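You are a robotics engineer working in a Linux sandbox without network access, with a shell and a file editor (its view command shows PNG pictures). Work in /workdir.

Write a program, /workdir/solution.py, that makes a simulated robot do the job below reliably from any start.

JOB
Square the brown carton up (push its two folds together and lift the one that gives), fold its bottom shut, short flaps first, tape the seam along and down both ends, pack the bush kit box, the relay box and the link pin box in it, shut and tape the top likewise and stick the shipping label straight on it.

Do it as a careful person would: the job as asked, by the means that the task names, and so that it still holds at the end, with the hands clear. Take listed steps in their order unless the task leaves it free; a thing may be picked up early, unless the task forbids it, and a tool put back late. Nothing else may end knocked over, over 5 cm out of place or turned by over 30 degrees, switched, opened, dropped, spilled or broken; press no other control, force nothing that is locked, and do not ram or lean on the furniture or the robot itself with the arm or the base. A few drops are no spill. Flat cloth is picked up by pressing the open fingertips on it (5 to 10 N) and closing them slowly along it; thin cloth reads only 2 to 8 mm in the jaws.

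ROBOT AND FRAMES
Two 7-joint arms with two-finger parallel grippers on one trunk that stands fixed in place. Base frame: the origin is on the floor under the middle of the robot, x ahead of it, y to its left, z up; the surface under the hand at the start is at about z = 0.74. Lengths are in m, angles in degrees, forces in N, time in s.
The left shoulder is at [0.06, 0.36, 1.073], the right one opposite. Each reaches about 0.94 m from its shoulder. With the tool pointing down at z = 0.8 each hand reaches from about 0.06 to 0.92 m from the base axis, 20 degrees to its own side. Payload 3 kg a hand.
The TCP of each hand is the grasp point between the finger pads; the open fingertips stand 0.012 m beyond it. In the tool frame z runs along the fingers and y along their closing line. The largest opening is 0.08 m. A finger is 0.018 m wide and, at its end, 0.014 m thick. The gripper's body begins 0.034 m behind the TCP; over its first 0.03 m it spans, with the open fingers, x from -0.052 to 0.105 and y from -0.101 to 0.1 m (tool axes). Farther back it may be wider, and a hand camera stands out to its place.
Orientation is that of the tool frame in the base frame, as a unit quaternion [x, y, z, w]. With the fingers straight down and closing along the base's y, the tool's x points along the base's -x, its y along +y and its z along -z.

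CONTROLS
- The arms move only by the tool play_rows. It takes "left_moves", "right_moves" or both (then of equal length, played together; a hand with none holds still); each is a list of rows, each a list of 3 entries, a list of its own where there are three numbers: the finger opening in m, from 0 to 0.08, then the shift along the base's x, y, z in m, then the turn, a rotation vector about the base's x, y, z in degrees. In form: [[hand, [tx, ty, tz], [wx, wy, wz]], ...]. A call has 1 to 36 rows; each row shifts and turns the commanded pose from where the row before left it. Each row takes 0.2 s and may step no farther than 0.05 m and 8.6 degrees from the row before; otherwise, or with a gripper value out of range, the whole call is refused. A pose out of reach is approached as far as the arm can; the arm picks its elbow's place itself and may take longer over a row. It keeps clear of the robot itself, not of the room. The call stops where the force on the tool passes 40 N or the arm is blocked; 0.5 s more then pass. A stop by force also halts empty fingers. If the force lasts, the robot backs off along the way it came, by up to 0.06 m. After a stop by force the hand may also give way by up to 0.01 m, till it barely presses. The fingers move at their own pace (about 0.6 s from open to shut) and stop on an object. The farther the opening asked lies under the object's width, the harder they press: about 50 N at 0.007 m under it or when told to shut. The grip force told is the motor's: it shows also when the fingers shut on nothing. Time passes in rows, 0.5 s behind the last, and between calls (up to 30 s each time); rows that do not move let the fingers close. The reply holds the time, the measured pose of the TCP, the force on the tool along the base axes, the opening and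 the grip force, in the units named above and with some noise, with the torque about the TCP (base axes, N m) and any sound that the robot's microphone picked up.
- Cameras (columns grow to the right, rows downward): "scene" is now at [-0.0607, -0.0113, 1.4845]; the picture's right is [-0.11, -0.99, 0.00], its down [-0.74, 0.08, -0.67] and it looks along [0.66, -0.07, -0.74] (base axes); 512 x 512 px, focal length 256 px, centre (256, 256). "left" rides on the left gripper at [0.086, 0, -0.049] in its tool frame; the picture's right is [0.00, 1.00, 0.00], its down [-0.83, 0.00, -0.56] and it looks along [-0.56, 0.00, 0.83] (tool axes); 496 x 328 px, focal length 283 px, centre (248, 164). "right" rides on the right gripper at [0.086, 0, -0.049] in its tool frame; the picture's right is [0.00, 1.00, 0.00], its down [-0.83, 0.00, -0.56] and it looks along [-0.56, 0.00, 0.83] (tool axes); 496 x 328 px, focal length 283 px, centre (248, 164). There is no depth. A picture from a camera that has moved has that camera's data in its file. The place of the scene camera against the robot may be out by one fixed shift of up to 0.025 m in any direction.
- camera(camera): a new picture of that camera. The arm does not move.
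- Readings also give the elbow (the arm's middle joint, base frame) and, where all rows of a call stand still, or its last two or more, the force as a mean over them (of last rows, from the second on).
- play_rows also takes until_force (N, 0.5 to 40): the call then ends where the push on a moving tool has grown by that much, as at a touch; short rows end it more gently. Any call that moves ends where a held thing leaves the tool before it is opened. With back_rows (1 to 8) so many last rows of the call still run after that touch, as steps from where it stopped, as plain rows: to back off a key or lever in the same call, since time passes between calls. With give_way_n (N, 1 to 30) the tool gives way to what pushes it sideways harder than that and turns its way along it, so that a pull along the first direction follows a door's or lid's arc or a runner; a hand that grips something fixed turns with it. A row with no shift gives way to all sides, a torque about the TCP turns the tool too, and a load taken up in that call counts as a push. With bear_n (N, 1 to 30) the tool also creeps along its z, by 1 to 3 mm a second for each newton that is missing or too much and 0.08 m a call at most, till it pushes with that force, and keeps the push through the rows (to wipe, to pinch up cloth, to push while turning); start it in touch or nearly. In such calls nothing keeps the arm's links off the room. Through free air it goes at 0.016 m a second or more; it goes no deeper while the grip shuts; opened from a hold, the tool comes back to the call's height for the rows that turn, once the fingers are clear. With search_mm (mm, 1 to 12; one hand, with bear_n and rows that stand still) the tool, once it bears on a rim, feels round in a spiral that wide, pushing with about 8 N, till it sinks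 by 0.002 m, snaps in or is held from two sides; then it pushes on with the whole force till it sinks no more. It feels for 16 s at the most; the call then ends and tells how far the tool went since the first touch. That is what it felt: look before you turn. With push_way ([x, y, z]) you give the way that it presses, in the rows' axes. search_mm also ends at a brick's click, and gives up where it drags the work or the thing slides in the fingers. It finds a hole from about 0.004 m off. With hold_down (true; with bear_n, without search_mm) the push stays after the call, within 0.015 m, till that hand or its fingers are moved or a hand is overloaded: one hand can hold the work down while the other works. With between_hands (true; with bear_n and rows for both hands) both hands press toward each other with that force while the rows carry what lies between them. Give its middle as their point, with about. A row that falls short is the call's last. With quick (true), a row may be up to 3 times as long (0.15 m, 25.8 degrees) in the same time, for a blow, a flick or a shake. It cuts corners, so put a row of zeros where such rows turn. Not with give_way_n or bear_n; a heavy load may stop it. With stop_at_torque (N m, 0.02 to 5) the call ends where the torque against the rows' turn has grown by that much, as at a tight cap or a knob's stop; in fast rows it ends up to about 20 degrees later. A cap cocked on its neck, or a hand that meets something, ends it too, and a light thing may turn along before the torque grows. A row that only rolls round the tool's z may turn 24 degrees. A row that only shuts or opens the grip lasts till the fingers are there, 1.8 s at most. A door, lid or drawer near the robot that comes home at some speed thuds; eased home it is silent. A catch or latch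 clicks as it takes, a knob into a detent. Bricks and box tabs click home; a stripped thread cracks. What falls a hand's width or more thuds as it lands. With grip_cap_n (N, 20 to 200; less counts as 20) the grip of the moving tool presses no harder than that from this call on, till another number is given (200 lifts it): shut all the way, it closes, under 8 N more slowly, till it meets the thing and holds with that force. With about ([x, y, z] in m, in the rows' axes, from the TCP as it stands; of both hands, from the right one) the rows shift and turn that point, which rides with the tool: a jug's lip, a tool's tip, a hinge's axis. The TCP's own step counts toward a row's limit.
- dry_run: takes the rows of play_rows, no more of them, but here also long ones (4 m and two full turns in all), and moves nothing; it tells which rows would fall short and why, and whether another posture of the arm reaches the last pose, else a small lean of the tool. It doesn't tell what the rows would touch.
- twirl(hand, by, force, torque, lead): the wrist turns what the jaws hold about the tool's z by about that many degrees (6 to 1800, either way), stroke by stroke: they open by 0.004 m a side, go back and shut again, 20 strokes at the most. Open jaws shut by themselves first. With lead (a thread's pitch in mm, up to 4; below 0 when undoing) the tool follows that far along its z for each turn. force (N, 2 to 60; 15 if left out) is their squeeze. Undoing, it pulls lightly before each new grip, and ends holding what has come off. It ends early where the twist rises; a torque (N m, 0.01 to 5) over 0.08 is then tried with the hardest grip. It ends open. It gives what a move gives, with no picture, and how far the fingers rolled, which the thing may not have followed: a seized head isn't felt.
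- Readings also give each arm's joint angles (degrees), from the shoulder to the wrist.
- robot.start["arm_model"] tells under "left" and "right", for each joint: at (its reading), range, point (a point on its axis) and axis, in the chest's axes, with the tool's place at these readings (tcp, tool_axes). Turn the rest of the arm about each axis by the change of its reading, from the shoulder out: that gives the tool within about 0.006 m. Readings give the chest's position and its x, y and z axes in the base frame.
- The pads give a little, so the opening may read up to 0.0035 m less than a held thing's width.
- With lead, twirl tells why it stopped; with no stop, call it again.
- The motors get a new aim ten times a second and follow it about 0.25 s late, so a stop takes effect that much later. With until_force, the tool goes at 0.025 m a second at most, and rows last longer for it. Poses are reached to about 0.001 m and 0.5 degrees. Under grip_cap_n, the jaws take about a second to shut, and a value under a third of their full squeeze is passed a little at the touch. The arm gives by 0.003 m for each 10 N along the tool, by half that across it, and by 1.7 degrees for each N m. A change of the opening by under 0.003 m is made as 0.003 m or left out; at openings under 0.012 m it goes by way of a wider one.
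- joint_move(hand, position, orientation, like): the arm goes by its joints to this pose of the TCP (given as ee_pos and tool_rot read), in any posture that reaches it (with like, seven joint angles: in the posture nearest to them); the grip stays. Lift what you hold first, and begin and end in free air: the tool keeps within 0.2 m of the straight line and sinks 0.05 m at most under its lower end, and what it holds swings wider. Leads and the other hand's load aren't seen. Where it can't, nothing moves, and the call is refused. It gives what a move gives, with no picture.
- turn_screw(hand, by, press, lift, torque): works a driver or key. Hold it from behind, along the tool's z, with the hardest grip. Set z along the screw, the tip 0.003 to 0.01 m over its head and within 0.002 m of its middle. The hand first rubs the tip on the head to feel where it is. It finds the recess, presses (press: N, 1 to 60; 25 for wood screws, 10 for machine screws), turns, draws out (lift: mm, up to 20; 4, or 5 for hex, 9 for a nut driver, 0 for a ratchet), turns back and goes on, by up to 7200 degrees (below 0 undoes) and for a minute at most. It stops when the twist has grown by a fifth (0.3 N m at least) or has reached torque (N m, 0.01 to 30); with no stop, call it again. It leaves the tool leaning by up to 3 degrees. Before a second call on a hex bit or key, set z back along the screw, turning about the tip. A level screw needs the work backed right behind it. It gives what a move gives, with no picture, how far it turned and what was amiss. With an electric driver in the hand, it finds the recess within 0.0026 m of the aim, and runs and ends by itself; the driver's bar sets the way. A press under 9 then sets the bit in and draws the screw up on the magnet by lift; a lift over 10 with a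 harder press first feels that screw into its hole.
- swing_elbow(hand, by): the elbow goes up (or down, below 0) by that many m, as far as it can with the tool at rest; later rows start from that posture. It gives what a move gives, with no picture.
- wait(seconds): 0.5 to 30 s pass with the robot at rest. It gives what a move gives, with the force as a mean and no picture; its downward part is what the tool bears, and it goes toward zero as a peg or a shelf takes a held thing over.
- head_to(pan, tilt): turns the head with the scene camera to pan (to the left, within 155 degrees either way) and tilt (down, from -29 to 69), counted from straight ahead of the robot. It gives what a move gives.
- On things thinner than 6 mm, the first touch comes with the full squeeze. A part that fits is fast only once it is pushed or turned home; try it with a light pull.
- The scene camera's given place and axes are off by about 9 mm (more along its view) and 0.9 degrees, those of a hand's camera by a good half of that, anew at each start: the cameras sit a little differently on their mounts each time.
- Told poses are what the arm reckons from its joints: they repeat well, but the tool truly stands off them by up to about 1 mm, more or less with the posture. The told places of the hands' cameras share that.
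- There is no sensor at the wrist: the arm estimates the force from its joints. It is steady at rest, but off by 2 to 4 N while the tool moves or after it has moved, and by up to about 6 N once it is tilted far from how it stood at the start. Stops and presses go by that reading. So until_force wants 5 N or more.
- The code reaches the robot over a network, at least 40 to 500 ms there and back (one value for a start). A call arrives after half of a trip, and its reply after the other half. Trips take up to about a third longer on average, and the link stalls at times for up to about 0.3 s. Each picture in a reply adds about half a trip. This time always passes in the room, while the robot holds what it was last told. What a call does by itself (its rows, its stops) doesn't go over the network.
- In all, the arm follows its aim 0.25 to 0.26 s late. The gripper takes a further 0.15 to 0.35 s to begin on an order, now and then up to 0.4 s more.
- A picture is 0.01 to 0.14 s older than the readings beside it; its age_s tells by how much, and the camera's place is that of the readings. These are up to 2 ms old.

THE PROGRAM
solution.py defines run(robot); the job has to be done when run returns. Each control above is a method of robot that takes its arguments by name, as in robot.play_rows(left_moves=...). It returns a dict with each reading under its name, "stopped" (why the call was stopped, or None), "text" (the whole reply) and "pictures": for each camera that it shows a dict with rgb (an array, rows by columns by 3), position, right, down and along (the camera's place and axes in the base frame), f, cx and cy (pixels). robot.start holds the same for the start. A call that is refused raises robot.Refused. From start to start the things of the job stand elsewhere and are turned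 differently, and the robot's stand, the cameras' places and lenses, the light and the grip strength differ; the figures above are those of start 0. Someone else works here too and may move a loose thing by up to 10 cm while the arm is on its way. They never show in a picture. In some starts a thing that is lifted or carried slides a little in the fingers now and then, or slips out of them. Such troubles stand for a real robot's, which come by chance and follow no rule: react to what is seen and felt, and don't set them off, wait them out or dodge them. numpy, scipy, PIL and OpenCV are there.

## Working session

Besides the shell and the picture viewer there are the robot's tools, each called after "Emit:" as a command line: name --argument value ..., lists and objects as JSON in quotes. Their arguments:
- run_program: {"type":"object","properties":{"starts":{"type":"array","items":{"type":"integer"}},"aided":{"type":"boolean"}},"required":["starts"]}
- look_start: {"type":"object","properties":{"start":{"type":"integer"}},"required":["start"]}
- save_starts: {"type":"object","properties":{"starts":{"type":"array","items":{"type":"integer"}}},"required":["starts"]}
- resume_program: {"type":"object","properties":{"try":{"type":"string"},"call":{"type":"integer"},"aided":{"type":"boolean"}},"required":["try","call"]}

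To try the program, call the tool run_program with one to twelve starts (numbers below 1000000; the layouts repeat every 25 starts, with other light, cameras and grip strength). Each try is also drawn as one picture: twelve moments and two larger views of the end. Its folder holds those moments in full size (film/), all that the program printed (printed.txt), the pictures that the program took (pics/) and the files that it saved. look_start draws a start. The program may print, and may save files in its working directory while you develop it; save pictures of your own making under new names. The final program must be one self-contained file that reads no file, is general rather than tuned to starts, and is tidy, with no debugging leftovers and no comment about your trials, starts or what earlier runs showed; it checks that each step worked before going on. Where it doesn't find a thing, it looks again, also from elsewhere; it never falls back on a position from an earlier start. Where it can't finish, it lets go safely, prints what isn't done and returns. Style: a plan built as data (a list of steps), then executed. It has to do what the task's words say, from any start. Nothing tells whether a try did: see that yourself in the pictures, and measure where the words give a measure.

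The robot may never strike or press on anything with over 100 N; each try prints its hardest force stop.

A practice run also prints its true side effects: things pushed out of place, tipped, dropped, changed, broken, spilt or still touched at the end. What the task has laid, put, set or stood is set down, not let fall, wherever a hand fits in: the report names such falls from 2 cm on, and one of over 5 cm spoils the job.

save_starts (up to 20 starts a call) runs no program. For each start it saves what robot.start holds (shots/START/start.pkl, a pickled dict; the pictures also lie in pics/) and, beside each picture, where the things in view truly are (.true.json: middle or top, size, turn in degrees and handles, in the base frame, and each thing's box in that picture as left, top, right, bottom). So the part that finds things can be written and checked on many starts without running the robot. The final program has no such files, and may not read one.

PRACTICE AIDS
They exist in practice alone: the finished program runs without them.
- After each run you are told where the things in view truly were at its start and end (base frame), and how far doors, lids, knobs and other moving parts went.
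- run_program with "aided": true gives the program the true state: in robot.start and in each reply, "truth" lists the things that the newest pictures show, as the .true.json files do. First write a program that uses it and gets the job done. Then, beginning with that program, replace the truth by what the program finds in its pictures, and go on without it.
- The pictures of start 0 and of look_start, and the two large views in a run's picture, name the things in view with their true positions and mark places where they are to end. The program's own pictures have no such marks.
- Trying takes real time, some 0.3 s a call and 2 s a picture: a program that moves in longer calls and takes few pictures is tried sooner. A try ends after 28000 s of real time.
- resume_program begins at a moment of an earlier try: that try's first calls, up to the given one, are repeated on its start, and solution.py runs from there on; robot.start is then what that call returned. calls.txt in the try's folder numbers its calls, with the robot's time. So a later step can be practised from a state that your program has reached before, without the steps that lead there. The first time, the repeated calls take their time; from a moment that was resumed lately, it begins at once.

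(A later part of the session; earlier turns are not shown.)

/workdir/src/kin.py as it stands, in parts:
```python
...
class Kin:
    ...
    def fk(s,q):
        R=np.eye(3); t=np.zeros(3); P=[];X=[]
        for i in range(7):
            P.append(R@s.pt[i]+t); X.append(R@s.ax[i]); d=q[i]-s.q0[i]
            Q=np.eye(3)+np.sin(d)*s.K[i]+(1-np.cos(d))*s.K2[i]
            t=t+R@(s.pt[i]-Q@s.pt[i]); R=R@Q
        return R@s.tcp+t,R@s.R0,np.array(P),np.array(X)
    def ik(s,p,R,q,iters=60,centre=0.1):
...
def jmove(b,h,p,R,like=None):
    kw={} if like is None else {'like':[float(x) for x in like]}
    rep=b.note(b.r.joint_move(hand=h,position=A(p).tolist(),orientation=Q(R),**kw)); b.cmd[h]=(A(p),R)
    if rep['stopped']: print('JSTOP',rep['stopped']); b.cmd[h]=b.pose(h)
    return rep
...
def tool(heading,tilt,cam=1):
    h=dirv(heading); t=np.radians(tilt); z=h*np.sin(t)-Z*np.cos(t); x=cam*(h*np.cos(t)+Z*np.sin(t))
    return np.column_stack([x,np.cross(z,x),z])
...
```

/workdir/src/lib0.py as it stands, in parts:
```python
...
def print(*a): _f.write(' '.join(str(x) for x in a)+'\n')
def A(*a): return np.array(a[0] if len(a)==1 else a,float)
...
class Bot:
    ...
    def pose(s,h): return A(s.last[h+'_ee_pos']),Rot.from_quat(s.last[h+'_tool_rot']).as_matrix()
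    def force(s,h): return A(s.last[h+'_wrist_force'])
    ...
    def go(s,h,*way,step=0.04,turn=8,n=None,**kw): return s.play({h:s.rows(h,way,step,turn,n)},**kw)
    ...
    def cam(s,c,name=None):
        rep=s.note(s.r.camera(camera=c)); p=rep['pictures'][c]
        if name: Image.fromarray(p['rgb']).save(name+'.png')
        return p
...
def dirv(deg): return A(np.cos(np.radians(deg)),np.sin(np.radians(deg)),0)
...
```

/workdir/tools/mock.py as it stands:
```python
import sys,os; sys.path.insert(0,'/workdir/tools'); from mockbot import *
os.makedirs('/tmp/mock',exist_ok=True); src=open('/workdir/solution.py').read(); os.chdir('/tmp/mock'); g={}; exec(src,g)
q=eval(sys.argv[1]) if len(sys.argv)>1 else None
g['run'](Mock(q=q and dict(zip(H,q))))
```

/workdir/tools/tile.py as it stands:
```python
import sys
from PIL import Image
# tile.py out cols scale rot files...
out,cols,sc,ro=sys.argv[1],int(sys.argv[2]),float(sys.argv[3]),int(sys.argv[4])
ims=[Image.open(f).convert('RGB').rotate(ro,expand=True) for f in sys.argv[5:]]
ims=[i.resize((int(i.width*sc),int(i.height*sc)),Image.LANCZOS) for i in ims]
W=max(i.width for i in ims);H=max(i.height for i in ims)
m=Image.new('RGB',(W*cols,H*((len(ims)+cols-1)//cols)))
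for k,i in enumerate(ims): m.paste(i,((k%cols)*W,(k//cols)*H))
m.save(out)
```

```bash
cd /workdir; for n in 10 17 18 24 25 26 27; do echo "### ex$n"; cat src/ex$n.py; done
```

```text
### ex10
u=A(np.cos(np.radians(-97)),np.sin(np.radians(-97)),0); a=np.cross(Z,u)
c=A(0.715,0.066,0.743); K=c+0.11*u-0.008*a
RL0=frame(-Z,np.cross(-Z,-u)); RR0=frame(-Z,np.cross(-Z,u))
def level(th): t=np.radians(th); return np.degrees(np.arctan2(0.15*np.sin(t),0.22+0.15*np.cos(t)))
def poses(th,ph,F,tl,tr,k,off=0):
    t,p=np.radians(th),np.radians(ph); f=-np.cos(p)*u+np.sin(p)*Z; r=np.cos(t-p)*u+np.sin(t-p)*Z
    Lf=K+0.22*f+off*r; Rf=K+(0.15-off)*r
    dg=unit(Rf-Lf); RL=rot(a,-tl)@RL0; RR=rot(a,tr)@RR0
    return (Lf+RL@A(0.009*k,0,-0.0105*k-0.014*(1-k))+dg*F/1700,RL),(Rf+RR@A(0.009*k,0,-0.0052*k-0.014*(1-k))-dg*F/1700,RR)
def run(robot):
    b=Bot(robot)
    b.note(robot.head_to(pan=0,tilt=42))
    l,r=poses(2,0,-15,0,0,1)
    b.both([(l[0]+Z*0.1,l[1],0.04),l],[(r[0]+Z*0.1,r[1],0.04),r]); b.show('down')
    def st(tag): print(tag,*[f"{h} F {b.force(h)@u:.1f} {b.force(h)[2]:.1f} e {(b.pose(h)[0]-b.cmd[h][0])@u*1000:.1f} {(b.pose(h)[0]-b.cmd[h][0])[2]*1000:.1f};" for h in('left','right')],b.last['left_joint angles'],b.last['right_joint angles'])
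    def to(th,ph,F,tl,tr,k=1,off=0,n=4,look=False):
        l,r=poses(th,ph,F,tl,tr,k,off); b.both([l],[r],n=n); st('th %d'%th)
        if look: b.tr(name='s%d'%th,keys=('left wall',))
    to(2,0,28,0,0,n=8); to(6,0,28,0,0); to(12,0,20,0,0); to(25,0,12,0,0); to(40,6,9,3,3); to(55,16,8,8,10)
    to(70,27,7,12,16); to(90,34,7,20,22); to(105,39,7,32,32,look=True); to(120,42,7,48,48,0.7,0.002); to(135,43,8,65,65,0.3,0.004,look=True)
    to(135,43,12,80,80,0,0.006,look=True)
    mid=(b.cmd['left'][0]+b.cmd['right'][0])/2; L,R=b.cmd['left'],b.cmd['right']
    def carry(Q,to,n=None):
        b.both([(to+Q@(L[0]-mid),Q@L[1])],[(to+Q@(R[0]-mid),Q@R[1])],n=n,turn=6); st('carry')
    top=mid+Z*0.06
    carry(np.eye(3),top)
    L=(L[0],rot(a,-10)@L[1]); R=(R[0],rot(a,10)@R[1])
    carry(rot(-u,45),top+A(0.03,0,0)); b.tr(name='r45',keys=('left wall','brown carton@'))
    carry(rot(-u,90),top+A(0.06,0,0)); b.tr(name='r90')
    carry(rot(-u,90),A(top[0]+0.06,top[1],0.74+0.125+0.008+0.002)); b.tr(name='d')
    for k in range(4):
        b.both([(b.cmd['left'][0]-0.025*u,None)],[(b.cmd['right'][0]+0.025*u,None)],step=0.01); st('rel'); b.tr(name='e%d'%k,keys=('left wall',))
    b.both([(b.cmd['left'][0]+0.2*Z,None)],[(b.cmd['right'][0]+0.2*Z,None)]); b.tr(name='end')
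### ex17
def run(robot):
    b=Bot(robot)
    u=dirv(-86); v=np.cross(Z,u); C=A(0.692,0.0445,0.9175)
    K=('bottom flap','left wall','front top','back top')
    def hand(s,k,a,bb,depth,tilt=15):
        # a,bb: (lateral,height) of the two finger centres from the long flap's hinge
        e=u*s; m=v*k; H=C-e*0.11-m*0.0755+e*depth
        Pa=H+m*a[0]+Z*a[1]; Pb=H+m*bb[0]+Z*bb[1]; L=np.linalg.norm(Pb-Pa); y=(Pb-Pa)/L
        up=np.cross(y,e); up*=np.sign(up[2]+1e-9*(up@m)); t=np.radians(tilt)
        z=e*np.cos(t)-up*np.sin(t); x=(up*np.cos(t)+e*np.sin(t))*(-k)
        return (Pa+Pb)/2-z*0.006,np.column_stack([x,np.cross(z,x),z]),float(np.clip(L-0.014,0,0.08))
    def to(tag,k,a,bb,depth,look=True,tilt=15,**kw):
        b.both([hand(1,k,a,bb,depth,tilt)],[hand(-1,k,a,bb,depth,tilt)],**{'step':0.008,'turn':4,**kw}); status(b,tag)
        if look: b.tr(name=tag+'_%d'%k,keys=K)
    def B(g,r=0.058): g=np.radians(g); return A(r*np.sin(g)-0.011*np.cos(g),r*np.cos(g)+0.011*np.sin(g))
    D=A(-0.081,0.047); dp=0.024; k=1
    a=A(0.058,0.13); to('up',k,a,a+D,-0.06,False,step=0.04,turn=8)
    a=A(0.058,0.055); to('pre',k,a,a+D,-0.025,False,step=0.03); b.ramp=True
    for h,dd in((0.05,0.012),(0.032,dp),(0.005,dp)):
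        a=A(0.058,h); to('s%d'%(h*1000),k,a,a+D,dd,h<0.01)
    for g in(0,20,40,55,65): to('g%d'%g,k,a,B(g),dp,g>10,turn=2)
    to('rel',k,a,B(40),dp,False,turn=2);to('rel',k,a,B(15),dp,False,turn=2)
    a=A(0.058,0.022); to('lift',k,a,B(15),dp)
    to('out',k,a,B(15),-0.05,step=0.02); b.ramp=False
    b.both([(b.cmd['left'][0]+Z*0.15,None)],[(b.cmd['right'][0]+Z*0.15,None)]); b.tr()
    C=A(b.truth['brown carton inside']['top']); C[2]=0.916
    R=frame(-Z,np.cross(-Z,-u))
    b.both([(C+v*0.0765+Z*0.13,R,0.04)],[(A(0.55,-0.3,1.1),DOWN)])
    b.go('left',(C+v*0.0765+Z*0.055,None)); b.go('left',(None,None,0.0)); b.show('pinch')
    C2=A(0.70,0.06,0.916); way=[]
    for f in np.linspace(0,1,10)[1:]:
        Q=rot(Z,-69*f); way.append((C+(C2-C)*f+Q@v*0.0765+Z*0.056,Q@R))
    b.go('left',*way); status(b,'turned',1); b.go('left',(None,None,0.04)); b.go('left',(b.cmd['left'][0]+Z*0.07,None),(A(0.6,0.25,1.1),None)); b.tr(name='t')
    d=dirv(25); n=dirv(115); be=np.radians(55)
    def pose(s,ang,r):
        m=-n*s
        z=m*np.sin(be)-Z*np.cos(be); x=-m*np.cos(be)-Z*np.sin(be); R=np.column_stack([x,np.cross(z,x),z])
        t=np.radians(ang); e=m*np.sin(t)+Z*np.cos(t); o=-m*np.cos(t)+Z*np.sin(t)
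        tip=C2+Z*0.002-m*0.076+e*r+o*0.002
        return tip-z*0.012+x*0.009*np.clip((35-ang)/10,-1,1),R,0.08
    l,r=pose(1,-15,0.06),pose(-1,-15,0.06)
    b.both([(l[0]+Z*0.10+n*0.06,l[1],0.08)],[(r[0]+Z*0.10-n*0.06,r[1],0.08)]);b.both([l],[r]); status(b,'pre',1)
    def to(a1,a2,r,look=True):
        b.both([pose(1,a1,r)],[pose(-1,a2,r)],step=0.01); status(b,'a%d'%a1)
        if look: b.tr(name='a%d'%a1,keys=K)
    for a1,a2,r in((28,0,0.06),(42,25,0.06),(55,50,0.055),(72,72,0.05),(92,92,0.05)): to(a1,a2,r)
### ex18
def run(robot):
    b=Bot(robot)
    u=dirv(-86); v=np.cross(Z,u); C=A(0.692,0.0445,0.9175)
    K=('bottom flap','left wall','front top','back top')
    C=A(0.7065,0.0455,0.916); u=dirv(-85.4); v=np.cross(Z,u)
    R=frame(-Z,np.cross(-Z,-u))
    b.both([(C+v*0.0765+Z*0.13,R,0.04)],[(A(0.55,-0.3,1.1),DOWN)])
    b.go('left',(C+v*0.0765+Z*0.055,None)); b.go('left',(None,None,0.0)); b.show('pinch')
    C2=A(0.70,0.06,0.916); way=[]
    for f in np.linspace(0,1,10)[1:]:
        Q=rot(Z,-69*f); way.append((C+(C2-C)*f+Q@v*0.0765+Z*0.056,Q@R))
    b.go('left',*way); status(b,'turned',1); b.go('left',(None,None,0.04)); b.go('left',(b.cmd['left'][0]+Z*0.07,None),(A(0.6,0.25,1.1),None)); b.tr(name='t')
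    d=dirv(25); n=dirv(115); be=np.radians(55)
    def pose(s,ang,r):
        m=-n*s
        z=m*np.sin(be)-Z*np.cos(be); x=-m*np.cos(be)-Z*np.sin(be); R=np.column_stack([x,np.cross(z,x),z])
        t=np.radians(ang); e=m*np.sin(t)+Z*np.cos(t); o=-m*np.cos(t)+Z*np.sin(t)
        tip=C2+Z*0.002-m*0.076+e*r+o*0.002
        return tip-z*0.012+x*0.009*np.clip((35-ang)/10,-1,1),R,0.08
    l,r=pose(1,-15,0.06),pose(-1,-15,0.06)
    b.both([(l[0]+Z*0.10+n*0.06,l[1],0.08)],[(r[0]+Z*0.10-n*0.06,r[1],0.08)]);b.both([l],[r]); status(b,'pre',1)
    def to(a1,a2,r,look=True):
        b.both([pose(1,a1,r)],[pose(-1,a2,r)],step=0.01); status(b,'a%d'%a1)
        if look: b.tr(name='a%d'%a1,keys=K)
    for a1,a2,r in((28,0,0.06),(42,25,0.06),(55,50,0.055),(72,72,0.05),(92,92,0.05)): to(a1,a2,r)
### ex24
def run(robot):
    b=Bot(robot); K={h:Kin(robot.start,h) for h in('left','right')}
    C=A(0.699,0.067,0.9185); d=dirv(25); n=dirv(115); KB=('back bottom','front bottom','tape','inside')
    def hp(yaw,t,h,g):
        R=tool(25+yaw,t,-1); return C+d*0.05+Z*h-R[:,2]*0.012-R[:,0]*0.009,R,g
    p,R,g=hp(0,20,0.075,0.08); jmove(b,'right',p,R,[0,55,48,72,-45,50,25]); status(b,'r',1); b.go('right',(None,None,0.08)); b.ramp=True
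    for a in((0,20,0.03,0.08),(0,20,0.015,0.06),(0,20,0.005,0.04),(0,20,-0.002,0.025),(30,25,-0.002,0.025),(55,28,-0.002,0.04),(76,30,-0.002,0.06),(76,45,-0.003,0.06),(72,45,-0.003,0.054)):
        b.go('right',hp(*a),step=0.005,turn=5); status(b,str(a)); b.tr(name='a%d'%a[0],keys=KB+('left wall',))
    status(b,'held',1)
    def to(tag,s,h,psi,look=False,**kw):
        b.go('left',gp(C+d*s+Z*h,d,psi),**{'step':0.005,'turn':3,**kw})
        print(tag,'s%.3f h%.3f psi%d'%(s,h,psi),'Fl d%.1f z%.1f Tn%.2f; Fr d%.1f z%.1f'%(b.force('left')@d,b.force('left')[2],A(b.last['left_ft_torque'])@n,b.force('right')@d,b.force('right')[2]),np.round(b.last['left_joint angles']).astype(int).tolist())
        if look: b.tr(name=tag,keys=KB)
    p2,R2=gp(C-d*0.16+Z*0.05,d,-10); b.go('left',(p2+n*0.15,R2)); status(b,'a',1)
    to('pre',-0.15,-0.055,-15,step=0.04); to('pre',-0.135,-0.055,-15,True); to('in',-0.120,-0.055,-15,True); to('up',-0.120,-0.004,-15)
    for a in (30,60,90):
        t=np.radians(a); to('c%d'%a,-0.113-0.010*np.cos(t),0.0115*np.sin(t),-15)
    to('t1',-0.09,0.010,-15); to('t2',-0.085,0.010,-15,True)
    b.go('right',(b.cmd['right'][0]+Z*0.02,None),step=0.005); b.tr(name='lift',keys=KB)
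    b.go('right',(b.cmd['right'][0]+Z*0.01-n*0.10,tool(105,45,-1)))
    to('t3',-0.03,0.010,0); to('t4',0.03,0.010,15); to('t5',0.08,0.010,35,True)
    R=tool(105,45,-1); tip=C-n*0.045-d*0.02
    b.go('right',(tip+Z*0.03-R[:,2]*0.012,R,0.06)); b.go('right',(tip+Z*0.001-R[:,2]*0.012,R,0.06),step=0.01); status(b,'hold',1)
    to('t6',0.113,0.010,48,True)
    for a in (30,60,90):
        t=np.radians(a); to('c%d'%a,0.113+0.009*np.sin(t),0.010*np.cos(t),48)
    for h in (0.015,0.03,0.05): to('w%d'%(h*1000),0.113+0.007,-h,48,True)
### ex25
def run(robot):
    b=Bot(robot); K={h:Kin(robot.start,h) for h in('left','right')}
    C=A(0.699,0.067,0.9185); d=dirv(25); n=dirv(115); KB=('back bottom','front bottom','tape','inside')
    def to(tag,s,h,psi,look=False,**kw):
        b.go('left',gp(C+d*s+Z*h,d,psi),**{'step':0.005,'turn':3,**kw})
        print(tag,'s%.3f h%.3f psi%d'%(s,h,psi),'Fl d%.1f z%.1f Tn%.2f; Fr d%.1f z%.1f'%(b.force('left')@d,b.force('left')[2],A(b.last['left_ft_torque'])@n,b.force('right')@d,b.force('right')[2]),np.round(b.last['left_joint angles']).astype(int).tolist())
        if look: b.tr(name=tag,keys=KB)
    b.cmd['left']=gp(C-d*0.120-Z*0.004,d,-15); b.grip['right']=0.054
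    for s,h in((-0.116,0.006),(-0.112,0.013),(-0.108,0.020),(-0.100,0.020),(-0.099,0.016),(-0.099,0.013)): to('c',s,h,-15)
    to('t2',-0.085,0.012,-15,True)
    b.go('right',(b.cmd['right'][0]+Z*0.02,None),step=0.005)
    b.go('right',(b.cmd['right'][0]+Z*0.01-n*0.10,tool(105,45,-1)))
    to('t3',-0.03,0.012,0); to('t4',0.03,0.012,15); to('t5',0.08,0.012,35,True)
    R=tool(105,45,-1); tip=C-n*0.045-d*0.02-R[:,0]*0.009
    b.go('right',(tip+Z*0.03-R[:,2]*0.012,R,0.06)); b.go('right',(tip-Z*0.004-R[:,2]*0.012,R,0.06),step=0.01); status(b,'hold',1)
    to('t6',0.110,0.012,48,True)
    for s,h in((0.117,0.009),(0.121,0.003),(0.121,-0.005)): to('c',s,h,48)
    for h in (0.015,0.03,0.05): to('w%d'%(h*1000),0.121,-h,48,True)
### ex26
def run(robot):
    b=Bot(robot)
    C=A(0.699,0.067,0.9185); d=dirv(25); n=dirv(115); KB=('back bottom','front bottom','tape','inside')
    def to(tag,s,h,psi,look=False,**kw):
        b.go('left',gp(C+d*s+Z*h,d,psi),**{'step':0.005,'turn':2,**kw})
        print(tag,'s%.3f h%.3f psi%d'%(s,h,psi),'Fl d%.1f z%.1f Tn%.2f; Fr d%.1f z%.1f'%(b.force('left')@d,b.force('left')[2],A(b.last['left_ft_torque'])@n,b.force('right')@d,b.force('right')[2]),np.round(b.last['left_joint angles']).astype(int).tolist())
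        if look: b.tr(name=tag,keys=KB)
    b.cmd['left']=gp(C+d*0.121-Z*0.05,d,48); b.grip['right']=0.06
    to('w',0.121,-0.058,48)
    for psi in (44,41,38,35,32,29,26): to('p%d'%psi,0.121+max(0,40-psi)*0.0004,-0.058,psi)
    to('o',0.14,-0.058,26,True); to('o2',0.16,-0.05,26,True); to('o3',0.16,0.03,26,True)
### ex27
def run(robot):
    b=Bot(robot)
    C=A(0.699,0.065,0.9185); d=dirv(25); n=dirv(115); KB=('back bottom','front bottom','tape','inside')
    b.grip['left']=0.0; b.grip['right']=0.06
    b.go('right',(b.cmd['right'][0]+Z*0.05,None),(A(0.62,-0.3,1.08),tool(60,20,-1),0.07))
    Gz=rot(Z,-4); pg=A(0.818,0.395,0.769)+Gz@GP; Rg=Gz@DOWN
    p,R=gp(C+Z*0.10,d,0); b.go('left',(p+n*0.05,R)); b.go('left',(pg+Z*0.25,Rg)); status(b,'over',1)
    b.go('left',(pg+Z*0.02,Rg)); b.go('left',(pg-Z*0.004,Rg),step=0.004,until_force=6); b.show('down')
    b.go('left',(None,None,0.07)); b.go('left',(pg+Z*0.2,None)); b.tr(keys=('gun',))
    c0=C-Z*0.075
    def side(s,c,phi,tilt,press,yaw=0):
        Y=rot(Z,yaw); Qm=Y@rot(n,phi); m=-n*s; t=np.radians(tilt)
        z=m*np.cos(t)-Z*np.sin(t); x=m*np.sin(t)+Z*np.cos(t); R=np.column_stack([x,np.cross(z,x),z])
        tip=-m*(0.0785-press); p=tip-z*0.012-x*0.009*np.clip(tilt/8,-1,1)
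        return c+Qm@p,Qm@R,0.07
    def to(tag,c,phi,tilt,press,look=False,yaw=-25,**kw):
        b.both([side(1,c,phi,tilt,press,yaw)],[side(-1,c,phi,tilt,press,yaw)],**{'step':0.02,'turn':6,**kw}); print(tag,'Fn %.1f %.1f Fz %.1f %.1f'%(b.force('left')@n,b.force('right')@n,b.force('left')[2],b.force('right')[2]),np.round(b.last['left_joint angles']).astype(int).tolist(),np.round(b.last['right_joint angles']).astype(int).tolist())
        if look: b.tr(name=tag,keys=('inside','carton@'))
    p,R,_=side(1,c0+Z*0.12,0,35,-0.04); jmove(b,'left',p,R,[0,30,10,100,90,50,60])
    p,R,_=side(-1,c0+Z*0.12,0,35,-0.04); jmove(b,'right',p,R,[8,60,3,52,45,88,64])
    to('pre',c0,0,35,-0.015,yaw=0); to('sq',c0,0,35,0.004,True,step=0.005,yaw=0)
    to('lift',c0+Z*0.03,0,35,0.004,yaw=0); c1=A(0.70,0.03,0.915); to('yaw',(c0+c1)/2+Z*0.015,0,35,0.004,yaw=-12);to('yaw',c1,0,35,0.004)
    for phi,tilt in((-22,35),(-45,35),(-67,30),(-90,20),(-112,5),(-135,-15),(-157,-32),(-180,-45)): to('r%d'%-phi,c1,phi,tilt,0.004,phi%45==0)
    c2=A(c1[0],c1[1],0.74+0.0755); to('dn',c2+Z*0.004,-180,-45,0.004);to('dn',c2,-180,-45,0.004,True); to('rel',c2,-180,-45,-0.02,True,step=0.005); to('up',c2+Z*0.15,-180,-45,-0.08,True)
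```

```bash
cd /workdir; for n in 29 31 32; do echo "### ex$n"; cat src/ex$n.py; done; cat tools/mockbot.py
```

```text
### ex29
def run(robot):
    b=Bot(robot); Y=A(0,1,0); X=A(1,0,0)
    def side(s,c,seam,phi,tilt,press,g=0.07):
        # phi: 0 camera down, 90 toward the robot, 180 up; tilt>0 leans the wrist away from the camera
        m=-Y*s; t=np.radians(tilt); z=m*np.cos(t)-Z*np.sin(t); x=-m*np.sin(t)-Z*np.cos(t); R=np.column_stack([x,np.cross(z,x),z])
        Qm=rot(Z,seam)@rot(Y,phi); p=-m*(0.0785-press)-z*0.012+x*0.009*np.clip(tilt/8,-1,1)
        return c+Qm@p,Qm@R,g
    def to(tag,c,seam,phi,tilt,press,look=False,**kw):
        b.both([side(1,c,seam,phi,tilt,press)],[side(-1,c,seam,phi,tilt,press)],**{'step':0.02,'turn':6,**kw}); print(tag,'Fy %.1f %.1f Fz %.1f %.1f'%(b.force('left')[1],b.force('right')[1],b.force('left')[2],b.force('right')[2]))
        if look: b.tr(name=tag,keys=('inside','carton@'))
    C=A(0.699,0.065,0.9185); c=C-Z*0.022-dirv(25)*0.045
    p,R,_=side(1,c+Z*0.12,25,0,30,-0.04); jmove(b,'left',p,R,[20,25,-10,115,80,45,-120])
    p,R,_=side(-1,c+Z*0.12,25,0,30,-0.04); jmove(b,'right',p,R,[10,55,5,60,40,80,-110])
    to('pre',c,25,0,12,-0.015); to('sq',c,25,0,12,0.007,True,step=0.005); to('up',c+Z*0.015,25,0,12,0.007)
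    c1=A(0.68-0.045,0.03,c[2]); to('y',(c+c1)/2+Z*0.015,12.5,0,12,0.007)
    def roll(c,off,phi0,t0,t1,xc):
        # off: grip point from the carton's middle (x,z) at the start; the carton's half sizes (hx,hz) give the lift
        hx,hz=off[2:]; o=A(off[0],0,off[1])
        for a in range(0,91,15):
            Qm=rot(Y,a); low=hx*np.sin(np.radians(a))+hz*np.cos(np.radians(a))
            mid=A(xc,c[1],0.74+low+0.015); to('r%d'%(phi0+a),mid+Qm@o,0,phi0+a,t0+(t1-t0)*a/90,0.007,a in(0,45,90))
        e=mid+Qm@o-Z*0.015; to('dn',e,0,phi0+90,t1,0.007,step=0.004); to('rel',e,0,phi0+90,t1,-0.008,True,step=0.005); return e
    e=roll(c1,(-0.045,0.0675,0.114,0.0895),0,12,0,0.68)
    c2=A(0.684,0.03,e[2]); to('mv',c2,0,90,0,-0.008); to('sq',c2,0,90,0,0.007,step=0.005)
    e=roll(c2,(0.004,0.045,0.0895,0.114),90,0,-14,0.68)
    to('up',e+Z*0.2,0,180,-14,-0.08,True)
    for h,y in(('left',0.3),('right',-0.3)): jmove(b,h,A(0.6,y,1.1),DOWN,[10,5,4,115,0,60,15])
    b.tr(name='end',keys=('carton',))
### ex31
def run(robot):
    b=Bot(robot); Y=A(0,1,0); X=A(1,0,0); b.grip={'left':0.07,'right':0.07}; C=A(0.68,0.03,0.8435); KT=('front top','back top','carton@')
    def inner(s,ang,r=0.058,up=0):
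        o=Y*s; t=np.radians(ang); R=tool(-90*s,20,-1); tip=C+o*0.0765+(o*np.sin(t)+Z*np.cos(t))*r+(-o*np.cos(t)+Z*np.sin(t))*0.002
        return tip-R[:,2]*0.012-R[:,0]*0.009+Z*up,R,0.06
    def sp(ang,look=False,up=0,**kw):
        b.both([inner(1,ang,up=up)],[inner(-1,ang,up=up)],**{'step':0.01,**kw}); status(b,'a%d'%ang)
        if look: b.tr(name='a%d'%ang,keys=KT)
    for c,hd,ht,to in((A(0.65,0.245,0),142,0.036,A(0.64,0.62,0)),(A(0.824,0.265,0),170,0.03,A(0.76,0.62,0))):
        R=tool(hd,0); p=c+Z*(0.74+ht-0.01); b.go('left',(p+Z*0.25,R,0.08),(p+Z*0.04,R)); b.go('left',(p,R),step=0.02); b.go('left',(None,None,0.0),grip_cap_n=25)
        q=to+Z*p[2]; R=tool(90,0); b.go('left',(p+Z*0.08,None),(q+Z*0.08,R),(q+Z*0.01,R)); b.go('left',(q+Z*0.0005,R),step=0.005); b.go('left',(None,None,0.08)); b.go('left',(q+Z*0.25,R))
    b.go('left',(A(0.6,0.3,1.08),DOWN))
    sp(-6,up=0.06,step=0.04); sp(-6,True)
    for a in(15,30,45,60,80,100): sp(a,a in(30,60,100))
    for a in(80,60,40): sp(a,a==40)
    sp(40,up=0.1,step=0.03)
    home={'left':(A(0.6,0.3,1.08),DOWN),'right':(A(0.6,-0.3,1.08),DOWN)}; b.both([home['left']],[home['right']])
    for h,c,hd,ht,off,lat,base in(('left',A(0.64,0.62,0),-90,0.036,0.016,0.032,0),('right',A(0.807,-0.333,0),5,0.036,0.003,0.022,0),('left',A(0.76,0.62,0),-90,0.03,0.0,-0.02,0.036)):
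        tl=30 if not base else 15; sg=1 if h=='left' else -1
        R=tool(hd,tl); p=c-dirv(hd)*off+Z*(0.74+ht-0.010)-R[:,2]*0.012+Z*0.004*tl/30
        if h=='right': b.go(h,(None,tool(90,tl)))
        b.go(h,(p+Z*0.2,R,0.08),(p+Z*0.05,R)); b.go(h,(p,R),step=0.02); b.go(h,(None,None,0.0),grip_cap_n=25); print('grip',b.last[h+'_grip_width'])
        R2=tool(-90*sg,tl); q=A(C[0],C[1]-sg*lat,p[2]+0.007+base)
        b.go(h,(A(p[0],p[1],0.98),R),(A(q[0],q[1],0.98),R2)); b.go(h,(q+Z*0.09,R2),step=0.02); b.tr(keys=KT)
        b.go(h,(q,R2),step=0.005,until_force=6); print('down',np.round(b.pose(h)[0]-q,4),b.force(h)); b.tr(name='in%d'%(ht*1000+off*1000),keys=KT+('box',)); b.tr(h,'h%d'%(ht*1000+off*1000),keys=KT+('box',))
        b.go(h,(None,None,b.last[h+'_grip_width']+0.012)); b.go(h,(b.cmd[h][0]+Z*0.2,None),step=0.02); b.tr(h,'o%d'%(ht*1000+off*1000),keys=KT+('box',)); b.go(h,home[h])
    def outer(s,ang,r=0.06,up=0):
        o=Y*s; t=np.radians(ang); R=tool(-90*s,55,-1); tip=C+o*0.0765+(o*np.sin(t)+Z*np.cos(t))*r+(o*np.cos(t)-Z*np.sin(t))*0.002
        return tip-R[:,2]*0.012+R[:,0]*0.009+Z*up,R,0.08
    b.tr(name='packed',keys=KT)
### ex32
def run(robot):
    b=Bot(robot); Y=A(0,1,0); X=A(1,0,0); b.grip={'left':0.06,'right':0.06}; C=A(0.68,0.03,0.8435); KT=('front top','back top','inside')
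    home={'left':(A(0.6,0.3,1.08),DOWN),'right':(A(0.6,-0.3,1.08),DOWN)}
    h='right'; R=tool(185,0); p=A(0.807,-0.333,0.766); b.go(h,(p+Z*0.25,R,0.08),(p+Z*0.04,R)); b.go(h,(p,R),step=0.02); b.go(h,(None,None,0.0),grip_cap_n=25)
    q=A(0.65,-0.55,p[2]); R=tool(90,0); b.go(h,(p+Z*0.08,None),(q+Z*0.08,R),(q+Z*0.01,R)); b.go(h,(q+Z*0.0005,R),step=0.005); b.go(h,(None,None,0.08)); b.go(h,(q+Z*0.2,R))
    for nm,h,c,ht,off,lat,base in(('re','left',A(0.64,0.62,0),0.036,0.020,0.029,0),('bu','right',A(0.65,-0.55,0),0.036,0.002,0.024,0),('li','left',A(0.759,0.619,0),0.03,0.0,-0.02,0.036)):
        tl=30 if not base else 0; sg=1 if h=='left' else -1; hd=-90*sg
        R=tool(hd,tl); p=c-dirv(hd)*off+Z*(0.74+ht-0.001)
        b.go(h,(p+Z*0.25,R,0.08),(p+Z*0.05,R)); b.go(h,(p,R),step=0.02); b.go(h,(None,None,0.0),grip_cap_n=25); print('grip',b.last[h+'_grip_width'])
        q=A(C[0],C[1]-sg*lat,p[2]+0.0075+base)
        b.go(h,(A(p[0],p[1],0.98),R),(A(q[0],q[1],0.98),R)); b.go(h,(q+Z*0.09,R),step=0.02)
        b.go(h,(q,R),step=0.005,until_force=6); print('down',np.round(b.pose(h)[0]-q,4),b.force(h)); b.tr(h,'h'+nm,keys=KT+('box',))
        b.go(h,(None,None,b.last[h+'_grip_width']+0.012)); b.go(h,(b.cmd[h][0]+Z*0.2,None),step=0.02); b.tr(h,'o'+nm,keys=KT+('box',)); b.go(h,home[h])
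    def outer(s,ang,r=0.06,out=0,up=0):
        o=Y*s; t=np.radians(ang); R=tool(-90*s,60,-1); tip=C+o*0.0765+(o*np.sin(t)+Z*np.cos(t))*r+(o*np.cos(t)-Z*np.sin(t))*0.002
        return tip-R[:,2]*0.012+R[:,0]*0.009+Z*up+o*out,R,0.08
    b.tr(name='packed',keys=KT)
    def ou(ang,look=False,out=0,up=0,**kw):
        b.both([outer(1,ang,0.06,out,up)],[outer(-1,ang,0.06,out,up)],**{'step':0.01,**kw}); status(b,'a%d'%ang)
        if look: b.tr(name='u%d'%ang,keys=KT)
    ou(55,out=0.03,up=0.12,step=0.04); ou(55,out=0.03,step=0.04); ou(25); 
    for a in(0,-10,-20,-30): ou(a,True); ou(a+35,True)
"""Kinematic stand-in for the robot: follows rows with its own IK and reports reach, joint margins and arm distance."""
import numpy as np, pickle
from scipy.spatial.transform import Rotation as Rot
ns={}; exec("import numpy as np\nfrom scipy.spatial.transform import Rotation as Rot\ndef A(*a): return np.array(a[0] if len(a)==1 else a,float)\ndef unit(v): v=A(v); return v/np.linalg.norm(v)\n"+open('/workdir/src/kin.py').read().split('def Q(R)')[0],ns)
Kin=ns['Kin']; H=('left','right')
def segd(a,b,c,d):
    t=np.linspace(0,1,9)[:,None]; P=a+(b-a)*t; v=d-c; u=np.clip((P-c)@v/max(v@v,1e-9),0,1)[:,None]
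    return np.linalg.norm(P-c-u*v,axis=1).min()
class Refused(Exception): pass
class Mock:
    Refused=Refused
    def __init__(s,start=0,q=None,verbose=True,gain=0.005):
        s.st=pickle.load(open(f'/workdir/shots/{start}/start.pkl','rb')); s.K={h:Kin(s.st,h) for h in H}
        s.q={h:np.radians(q[h]) if q and h in q else s.K[h].q0.copy() for h in H}; s.g={h:0.08 for h in H}
        s.cmd={h:s.K[h].fk(s.q[h])[:2] for h in H}; s.t=0; s.n=0; s.verbose=verbose; s.gain=gain; s.log=[]
        s.start={**s.st,**s.reply()}
    def caps(s,h):
        p,R,P,X=s.K[h].fk(s.q[h]); z=R[:,2]; f=P[6]
        return [(P[1],P[3],.065,'upper'),(P[3],P[4],.06,'fore'),(P[4],f-z*0.107,.055,'wrist'),(f-z*0.107,f,.048,'flange'),(p-z*0.07-R[:,1]*0.075,p-z*0.07+R[:,1]*0.075,.035,'hand'),(p-z*0.07,p-z*0.07+R[:,0]*0.09,.02,'cam'),(p,p-z*0.04,.015,'finger')]
    def gap(s): return min((segd(a[0],a[1],b[0],b[1])-a[2]-b[2]-(0.087 if not {'finger','cam'}&{a[3],b[3]} else 0.02),a[3]+'/'+b[3]) for a in s.caps('left') for b in s.caps('right'))
    def low(s,h): return min((min(a[0][2],a[1][2])-a[2],a[3]) for a in s.caps(h)[:4])
    def reply(s):
        o={'clock':s.t,'stopped':None,'text':'','pictures':{}}
        for h in H:
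            p,R,P,X=s.K[h].fk(s.q[h])
            o.update({h+'_ee_pos':p.tolist(),h+'_tool_rot':Rot.from_matrix(R).as_quat().tolist(),h+'_wrist_force':[0,0,0],h+'_ft_torque':[0,0,0],h+'_grip_width':s.g[h],h+'_grasp_force':0,h+'_joint angles':np.degrees(s.q[h]).round(1).tolist(),h+'_elbow':P[3].tolist()})
        return o
    def note(s,hs,m,e,gap,low):
        s.n+=1; bad=max(e.values())>3e-3 or gap[0]<0.0 or min(m.values())<6
        s.log.append((dict(m),dict(e),gap,bad))
        if s.verbose or bad and s.verbose is not None: print('%3d'%s.n,*['%s m%2d e%d z%.2f %s'%(h[0],m[h],e[h]*1000,low[h],str(np.degrees(s.q[h]).round().astype(int).tolist()).replace(' ','')) for h in hs],'gap %.3f %s'%gap if gap[0]<0.03 else '','<<<' if bad else '')
    def play_rows(s,left_moves=None,right_moves=None,**kw):
        rows={h:r for h,r in zip(H,(left_moves,right_moves)) if r}; m={h:99 for h in rows}; e={h:0 for h in rows}; gap=(9,''); low={h:9 for h in rows}
        for i in range(len(next(iter(rows.values())))):
            for h,r in rows.items():
                g,t,w=r[i]; assert np.linalg.norm(t)<=0.0501 and np.linalg.norm(w)<=24 and 0<=g<=0.08,r[i]
                p,R=s.cmd[h]; s.cmd[h]=(p+t,Rot.from_rotvec(w,degrees=True).as_matrix()@R); s.g[h]=g
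                s.q[h],er=s.K[h].ik(*s.cmd[h],s.q[h],iters=10,centre=s.gain); m[h]=min(m[h],s.K[h].margin(s.q[h])); e[h]=max(e[h],er); low[h]=min(low[h],s.low(h)[0])
            gap=min(gap,s.gap()); s.t+=0.2
        s.t+=0.6; s.note(rows,m,e,gap,low); return s.reply()
    def joint_move(s,hand,position,orientation,like=None):
        K=s.K[hand]; s.cmd[hand]=(np.array(position),Rot.from_quat(orientation).as_matrix())
        s.q[hand],e=K.ik(*s.cmd[hand],np.radians(like) if like is not None else s.q[hand],iters=100,centre=0.0); s.t+=4
        s.note([hand],{hand:K.margin(s.q[hand])},{hand:e},s.gap(),{hand:s.low(hand)[0]}); return s.reply()
    def camera(s,camera): return {**s.reply(),'pictures':{camera:{'rgb':np.zeros((8,8,3),np.uint8)}}}
    def wait(s,seconds): return s.reply()
    def head_to(s,pan,tilt): return s.reply()
```

```bash
cd /workdir; cat > src/ex33.py <<'E'
def run(robot):
    b=Bot(robot); b.grip={'left':0.07,'right':0.03}
    def lab(tag,cam='right'):
        b.truth={}; b.cam(cam,tag); t=b.truth.get('shipping label'); print(tag,t and {k:v for k,v in t.items() if k not in('name','box')},b.force('right'),b.last['right_grip_width'])
    def side(hd,a,cam=1):
        h=dirv(hd); t=np.radians(a); z=h*np.cos(t)-Z*np.sin(t); x=np.cross(Z,h)*cam; return np.column_stack([x,np.cross(z,x),z])
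    b.cam('scene'); print([t for n,t in b.truth.items() if 'leaflet' in n or 'feeder' in n or 'label' in n])
    jmove(b,'right',A(0.86,0.0,0.99),tool(12,78,1),[0,40,0,80,0,100,15]); b.cam('right','leaf')
    L=A(0.933,-0.275,0.815); h=dirv(19); E=L-h*0.057; R=side(19,45,1); p=E+h*0.018-R[:,2]*0.012
    jmove(b,'right',p-h*0.05+Z*0.15,R,[10,48,-2,85,80,9,4]); lab('l0')
    b.go('right',(p-h*0.04,R,0.03),step=0.02); b.go('right',(p,R),step=0.005); lab('l1')
    b.go('right',(None,None,0.0)); lab('l2')
    for k,(a,u) in enumerate(((0.02,0.005),(0.05,0.015),(0.10,0.03),(0.11,0.08))):
        b.go('right',(p-h*a+Z*u,R),step=0.005); lab('m%d'%k)
    lab('s','scene')
E
cat src/lib0.py src/kin.py src/ex33.py > solution.py; python tools/mock.py "[[1,31,-3,89,2,60,-7],[-86,40,97,124,-32,52,-34]]"
```

```text
  1 r m 0 e0 z0.96 [55,81,-63,43,164,-5,80]  <<<
  2 r m46 e0 z1.00 [15,36,-10,94,67,14,19]  
  3 r m39 e0 z0.85 [7,55,2,81,85,6,-4]  
  4 r m37 e0 z0.85 [12,61,-5,71,74,10,12]  
  5 r m37 e0 z0.85 [12,61,-5,71,74,10,12]  
  6 r m38 e0 z0.85 [10,57,-1,77,79,8,5]  
  7 r m39 e0 z0.85 [6,51,3,84,87,6,-6]  
  8 r m38 e0 z0.86 [2,43,6,95,101,6,-23]  
  9 r m38 e0 z0.88 [3,35,5,101,92,6,-13]  
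```

```bash
cd /workdir; sed -i 's/tool(12,78,1),\[0,40,0,80,0,100,15\]/tool(20,70,1),[15,35,0,85,0,-5,15]/' src/ex33.py; cat src/lib0.py src/kin.py src/ex33.py > solution.py; python tools/mock.py "[[1,31,-3,89,2,60,-7],[-86,40,97,124,-32,52,-34]]" | head -3
```

```text
  1 r m 3 e0 z0.98 [11,69,46,57,48,-29,97]  <<<
  2 r m46 e0 z1.00 [15,36,-10,94,67,14,19]  
  3 r m39 e0 z0.85 [7,55,2,81,85,6,-4]  
```

```bash
cd /workdir; sed -i 's/A(0.86,0.0,0.99),tool(20,70,1),\[15,35,0,85,0,-5,15\]/A(0.88,-0.08,1.0),tool(30,35,-1),[15,25,0,85,0,40,-165]/' src/ex33.py; cat src/lib0.py src/kin.py src/ex33.py > solution.py; python tools/mock.py "[[1,31,-3,89,2,60,-7],[-86,40,97,124,-32,52,-34]]" | head -3
```

```text
  1 r m47 e0 z1.01 [29,52,-17,64,32,34,-29]  
  2 r m46 e0 z1.00 [15,36,-10,94,67,14,19]  
  3 r m39 e0 z0.85 [7,55,2,81,85,6,-4]  
```

Emit:
resume_program --try "040_start0" --call 161 --aided true

```text
start 0: the program crashed; ended at 226 s after 2 calls; force stops 0; side effects: none; picture: runs/049_start0/film.png
truly, at the start (base frame, m): bush kit box middle [0.807, -0.333, 0.758], turned 5.0 degrees; brown carton inside top [0.671, 0.071, 0.818], turned -97.0 degrees; relay box middle [0.65, 0.245, 0.758], turned -128.0 degrees; link pin box middle [0.824, 0.265, 0.755], turned -10.0 degrees; shipping label middle [0.933, -0.275, 0.815], turned -71.0 degrees; brown carton back bottom flap middle [0.609, -0.072, 0.751], turned to 0.0 degrees (shut 90.0, open 0.0); brown carton back wall middle [0.697, -0.083, 0.751], turned to 178.0 degrees (shut 90.0, open 0.0); brown carton left bottom flap middle [0.635, 0.111, 0.748], turned to 0.0 degrees (shut 90.0, open 0.0); brown carton back top flap middle [0.785, -0.094, 0.751], turned to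 0.0 degrees (shut 90.0, open 0.0); brown carton front bottom flap middle [0.627, 0.076, 0.742], turned to 0.0 degrees (shut 90.0, open 0.0); brown carton left wall middle [0.719, 0.101, 0.748], turned to 2.0 degrees (shut 90.0, open 0.0); brown carton left top flap middle [0.804, 0.09, 0.748], turned to 0.0 degrees (shut 90.0, open 0.0); brown carton front top flap middle [0.803, 0.055, 0.742], turned to 0.0 degrees (shut 90.0, open 0.0); label feeder middle [0.958, -0.266, 0.777], turned -71.0 degrees; red tape gun middle [0.818, 0.395, 0.769], turned -4.0 degrees
truly, at the end (base frame, m): brown carton middle [0.667, 0.135, 0.866], turned -155.0 degrees; bush kit box middle [0.807, -0.333, 0.758], turned 5.0 degrees; brown carton inside top [0.699, 0.065, 0.911], turned -155.0 degrees; relay box middle [0.65, 0.245, 0.758], turned -128.0 degrees; link pin box middle [0.824, 0.265, 0.755], turned -10.0 degrees; shipping label middle [0.933, -0.275, 0.815], turned -71.0 degrees; red tape gun middle [0.819, 0.393, 0.769], turned -4.0 degrees; brown carton front bottom flap middle [0.683, 0.1, 0.917], turned to 90.0 degrees (shut 90.0, open 0.0); brown carton front top flap middle [0.667, 0.134, 0.778], turned to 0.9 degrees (shut 90.0, open 0.0); brown carton left top flap middle [0.802, 0.112, 0.782], turned to -0.0 degrees (shut 90.0, open 0.0); brown carton back bottom flap middle [0.718, 0.031, 0.917], turned to 90.1 degrees (shut 90.0, open 0.0); brown carton right bottom flap middle [0.633, 0.035, 0.913], turned to 89.8 degrees (shut 90.0, open 0.0); brown carton back wall middle [0.734, -0.004, 0.866], turned to 89.1 degrees (shut 90.0, open 0.0); brown carton right wall middle [0.599, 0.018, 0.866], turned to 90.9 degrees (shut 90.0, open 0.0); brown carton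 back top flap middle [0.733, -0.003, 0.778], turned to 1.0 degrees (shut 90.0, open 0.0); brown carton right top flap middle [0.599, 0.018, 0.782], turned to 0.0 degrees (shut 90.0, open 0.0)
truly, parts that move: brown carton back bottom flap turns from 90 (shut) to 0 (open) degrees: 0 at the start, 0 to 90.1 on the way, 90.1 at the end; brown carton back wall turns from 90 (shut) to 0 (open) degrees: 178 at the start, 89.1 to 178 on the way, 89.1 at the end; brown carton left bottom flap turns from 90 (shut) to 0 (open) degrees: 0 at the start, 0 to 0 on the way, 0 at the end; brown carton back top flap turns from 90 (shut) to 0 (open) degrees: 0 at the start, 0 to 1 on the way, 1 at the end; brown carton front bottom flap turns from 90 (shut) to 0 (open) degrees: 0 at the start, 0 to 90 on the way, 90 at the end; brown carton left wall turns from 90 (shut) to 0 (open) degrees: 2 at the start, 2 to 2 on the way, 2 at the end; brown carton left top flap turns from 90 (shut) to 0 (open) degrees: 0 at the start, 0 to 0 on the way, -0 at the end; brown carton front top flap turns from 90 (shut) to 0 (open) degrees: 0 at the start, 0 to 0.9 on the way, 0.9 at the end
Traceback (most recent call last):
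  File "solution.py", line 121, in run
    jmove(b,'right',A(0.88,-0.08,1.0),tool(30,35,-1),[15,25,0,85,0,40,-165]); b.cam('right','leaf')
    ~~~~~^^^^^^^^^^^^^^^^^^^^^^^^^^^^^^^^^^^^^^^^^^^^^^^^^^^^^^^^^^^^^^^^^^^
  File "solution.py", line 101, in jmove
    rep=b.note(b.r.joint_move(hand=h,position=A(p).tolist(),orientation=Q(R),**kw)); b.cmd[h]=(A(p),R)
               ~~~~~~~~~~~~~~^^^^^^^^^^^^^^^^^^^^^^^^^^^^^^^^^^^^^^^^^^^^^^^^^^^^^
Refused: it found no way there; nothing moved
```

```bash
cd /workdir; cat >> src/kin.py <<'E'
def jgo(b,h,p,R,like,depth=0):
    if not hasattr(b,'K'): b.K={k:Kin(b.r.start,k) for k in('left','right')}
    K=b.K[h]; q,e=K.ik(A(p),R,np.radians(like),100,0.0)
    try: return jmove(b,h,p,R,np.degrees(q))
    except b.r.Refused as x:
        print('refused',depth,x)
        if depth>2: raise
    q0=np.radians(b.last[h+'_joint angles']); qm=(q0+q)/2; pm,Rm=K.fk(qm)[:2]; pm[2]=max(pm[2],(p[2]+b.pose(h)[0][2])/2)
    jgo(b,h,pm,Rm,np.degrees(qm),depth+1); return jgo(b,h,p,R,np.degrees(q),depth+1)
E
sed -i 's/jmove(b,/jgo(b,/' src/ex33.py; cat src/lib0.py src/kin.py src/ex33.py > solution.py; python tools/mock.py "[[1,31,-3,89,2,60,-7],[-86,40,97,124,-32,52,-34]]" | head -3
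```

```text
  1 r m47 e0 z1.01 [29,52,-17,64,32,34,-29]  
  2 r m46 e0 z1.00 [15,36,-10,94,67,14,19]  
  3 r m39 e0 z0.85 [7,55,2,81,85,6,-4]  
```

Emit:
resume_program --try "040_start0" --call 161 --aided true

```text
start 0: the program ran to its end; ended at 250 s after 19 calls; force stops 0; side effects: parcel label is still touched; picture: runs/050_start0/film.png
truly, at the start (base frame, m): bush kit box middle [0.807, -0.333, 0.758], turned 5.0 degrees; brown carton inside top [0.671, 0.071, 0.818], turned -97.0 degrees; relay box middle [0.65, 0.245, 0.758], turned -128.0 degrees; link pin box middle [0.824, 0.265, 0.755], turned -10.0 degrees; shipping label middle [0.933, -0.275, 0.815], turned -71.0 degrees; brown carton back bottom flap middle [0.609, -0.072, 0.751], turned to 0.0 degrees (shut 90.0, open 0.0); brown carton back wall middle [0.697, -0.083, 0.751], turned to 178.0 degrees (shut 90.0, open 0.0); brown carton left bottom flap middle [0.635, 0.111, 0.748], turned to 0.0 degrees (shut 90.0, open 0.0); brown carton back top flap middle [0.785, -0.094, 0.751], turned to 0.0 degrees (shut 90.0, open 0.0); brown carton front bottom flap middle [0.627, 0.076, 0.742], turned to 0.0 degrees (shut 90.0, open 0.0); brown carton left wall middle [0.719, 0.101, 0.748], turned to 2.0 degrees (shut 90.0, open 0.0); brown carton left top flap middle [0.804, 0.09, 0.748], turned to 0.0 degrees (shut 90.0, open 0.0); brown carton front top flap middle [0.803, 0.055, 0.742], turned to 0.0 degrees (shut 90.0, open 0.0); label feeder middle [0.958, -0.266, 0.777], turned -71.0 degrees; red tape gun middle [0.818, 0.395, 0.769], turned -4.0 degrees
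truly, at the end (base frame, m): brown carton middle [0.667, 0.135, 0.866], turned -155.0 degrees; bush kit box middle [0.807, -0.333, 0.758], turned 5.0 degrees; brown carton inside top [0.699, 0.065, 0.911], turned -155.0 degrees; relay box middle [0.65, 0.245, 0.758], turned -128.0 degrees; link pin box middle [0.824, 0.265, 0.755], turned -10.0 degrees; shipping label middle [0.813, -0.315, 0.861], turned -71.0 degrees; red tape gun middle [0.819, 0.393, 0.769], turned -4.0 degrees; label feeder middle [0.958, -0.266, 0.777], turned -71.0 degrees; brown carton front bottom flap middle [0.683, 0.1, 0.917], turned to 90.0 degrees (shut 90.0, open 0.0); brown carton front top flap middle [0.667, 0.134, 0.778], turned to 0.9 degrees (shut 90.0, open 0.0); brown carton left top flap middle [0.802, 0.112, 0.782], turned to -0.0 degrees (shut 90.0, open 0.0); brown carton back bottom flap middle [0.718, 0.031, 0.917], turned to 90.1 degrees (shut 90.0, open 0.0); brown carton right bottom flap middle [0.633, 0.035, 0.913], turned to 89.8 degrees (shut 90.0, open 0.0); brown carton right wall middle [0.599, 0.018, 0.866], turned to 90.9 degrees (shut 90.0, open 0.0); brown carton right top flap middle [0.599, 0.018, 0.782], turned to 0.0 degrees (shut 90.0, open 0.0)
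truly, parts that move: brown carton back bottom flap turns from 90 (shut) to 0 (open) degrees: 0 at the start, 0 to 90.1 on the way, 90.1 at the end; brown carton back wall turns from 90 (shut) to 0 (open) degrees: 178 at the start, 89.1 to 178 on the way, 89.1 at the end; brown carton left bottom flap turns from 90 (shut) to 0 (open) degrees: 0 at the start, 0 to 0 on the way, 0 at the end; brown carton back top flap turns from 90 (shut) to 0 (open) degrees: 0 at the start, 0 to 1 on the way, 1 at the end; brown carton front bottom flap turns from 90 (shut) to 0 (open) degrees: 0 at the start, 0 to 90 on the way, 90 at the end; brown carton left wall turns from 90 (shut) to 0 (open) degrees: 2 at the start, 2 to 90.9 on the way, 90.9 at the end; brown carton left top flap turns from 90 (shut) to 0 (open) degrees: 0 at the start, 0 to 0 on the way, -0 at the end; brown carton front top flap turns from 90 (shut) to 0 (open) degrees: 0 at the start, 0 to 0.9 on the way, 0.9 at the end
```

```bash
cd /workdir; tools/M; ls runs/050_start0
```

```text
/workdir/runs/050_start0/
[{'name': 'shipping label', 'centre': [0.933, -0.275, 0.815], 'size': [0.076, 0.114, 0.0], 'yaw': -71.0, 'tilt': 0, 'foot_top_z': [0.814, 0.816]}]
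l0 {'centre': [0.933, -0.275, 0.815], 'size': [0.076, 0.114, 0.0], 'yaw': -71.0, 'tilt': 0, 'foot_top_z': [0.814, 0.816]} [-2.2  1.5 -2.3] 0.0696
l1 {'centre': [0.933, -0.275, 0.815], 'size': [0.076, 0.114, 0.0], 'yaw': -71.0, 'tilt': 0, 'foot_top_z': [0.814, 0.816]} [-3.5  2.2 -3. ] 0.0297
l2 {'centre': [0.927, -0.277, 0.842], 'size': [0.076, 0.114, 0.0], 'yaw': -71.0, 'tilt': 46, 'foot_top_z': [0.815, 0.869]} [ 0.   1.2 15. ] 0.0003
m0 {'centre': [0.905, -0.284, 0.831], 'size': [0.076, 0.114, 0.0], 'yaw': -71.0, 'tilt': 45, 'foot_top_z': [0.804, 0.858]} [-3.2  0.1 -3. ] 0.0003
m1 {'centre': [0.886, -0.29, 0.828], 'size': [0.076, 0.114, 0.0], 'yaw': -71.0, 'tilt': 1, 'foot_top_z': [0.814, 0.842]} [-1.1  1.5 -2.5] 0.0003
m2 {'centre': [0.823, -0.312, 0.811], 'size': [0.076, 0.114, 0.0], 'yaw': -71.0, 'tilt': 55, 'foot_top_z': [0.766, 0.857]} [-1.4  0.2 -1.4] 0.0003
m3 {'centre': [0.813, -0.315, 0.861], 'size': [0.076, 0.114, 0.0], 'yaw': -71.0, 'tilt': 55, 'foot_top_z': [0.816, 0.906]} [-1.8  1.8 -2.5] 0.0003
s {'centre': [0.813, -0.315, 0.861], 'size': [0.076, 0.114, 0.0], 'yaw': -71.0, 'tilt': 55, 'foot_top_z': [0.816, 0.906]} [-1.8  1.8 -2.5] 0.0003
180 249.8 s camera
calls.txt
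film
film.png
l0.png
l1.png
l2.png
leaf.png
log.txt
m0.png
m1.png
m2.png
m3.png
pics
printed.txt
s.png
solution.py
```

```bash
cd /workdir/runs/050_start0; python ../../tools/tile.py ../../view/a.png 3 0.9 0 leaf.png l0.png l1.png l2.png m0.png m1.png m2.png m3.png
```

```text
(no output)
```

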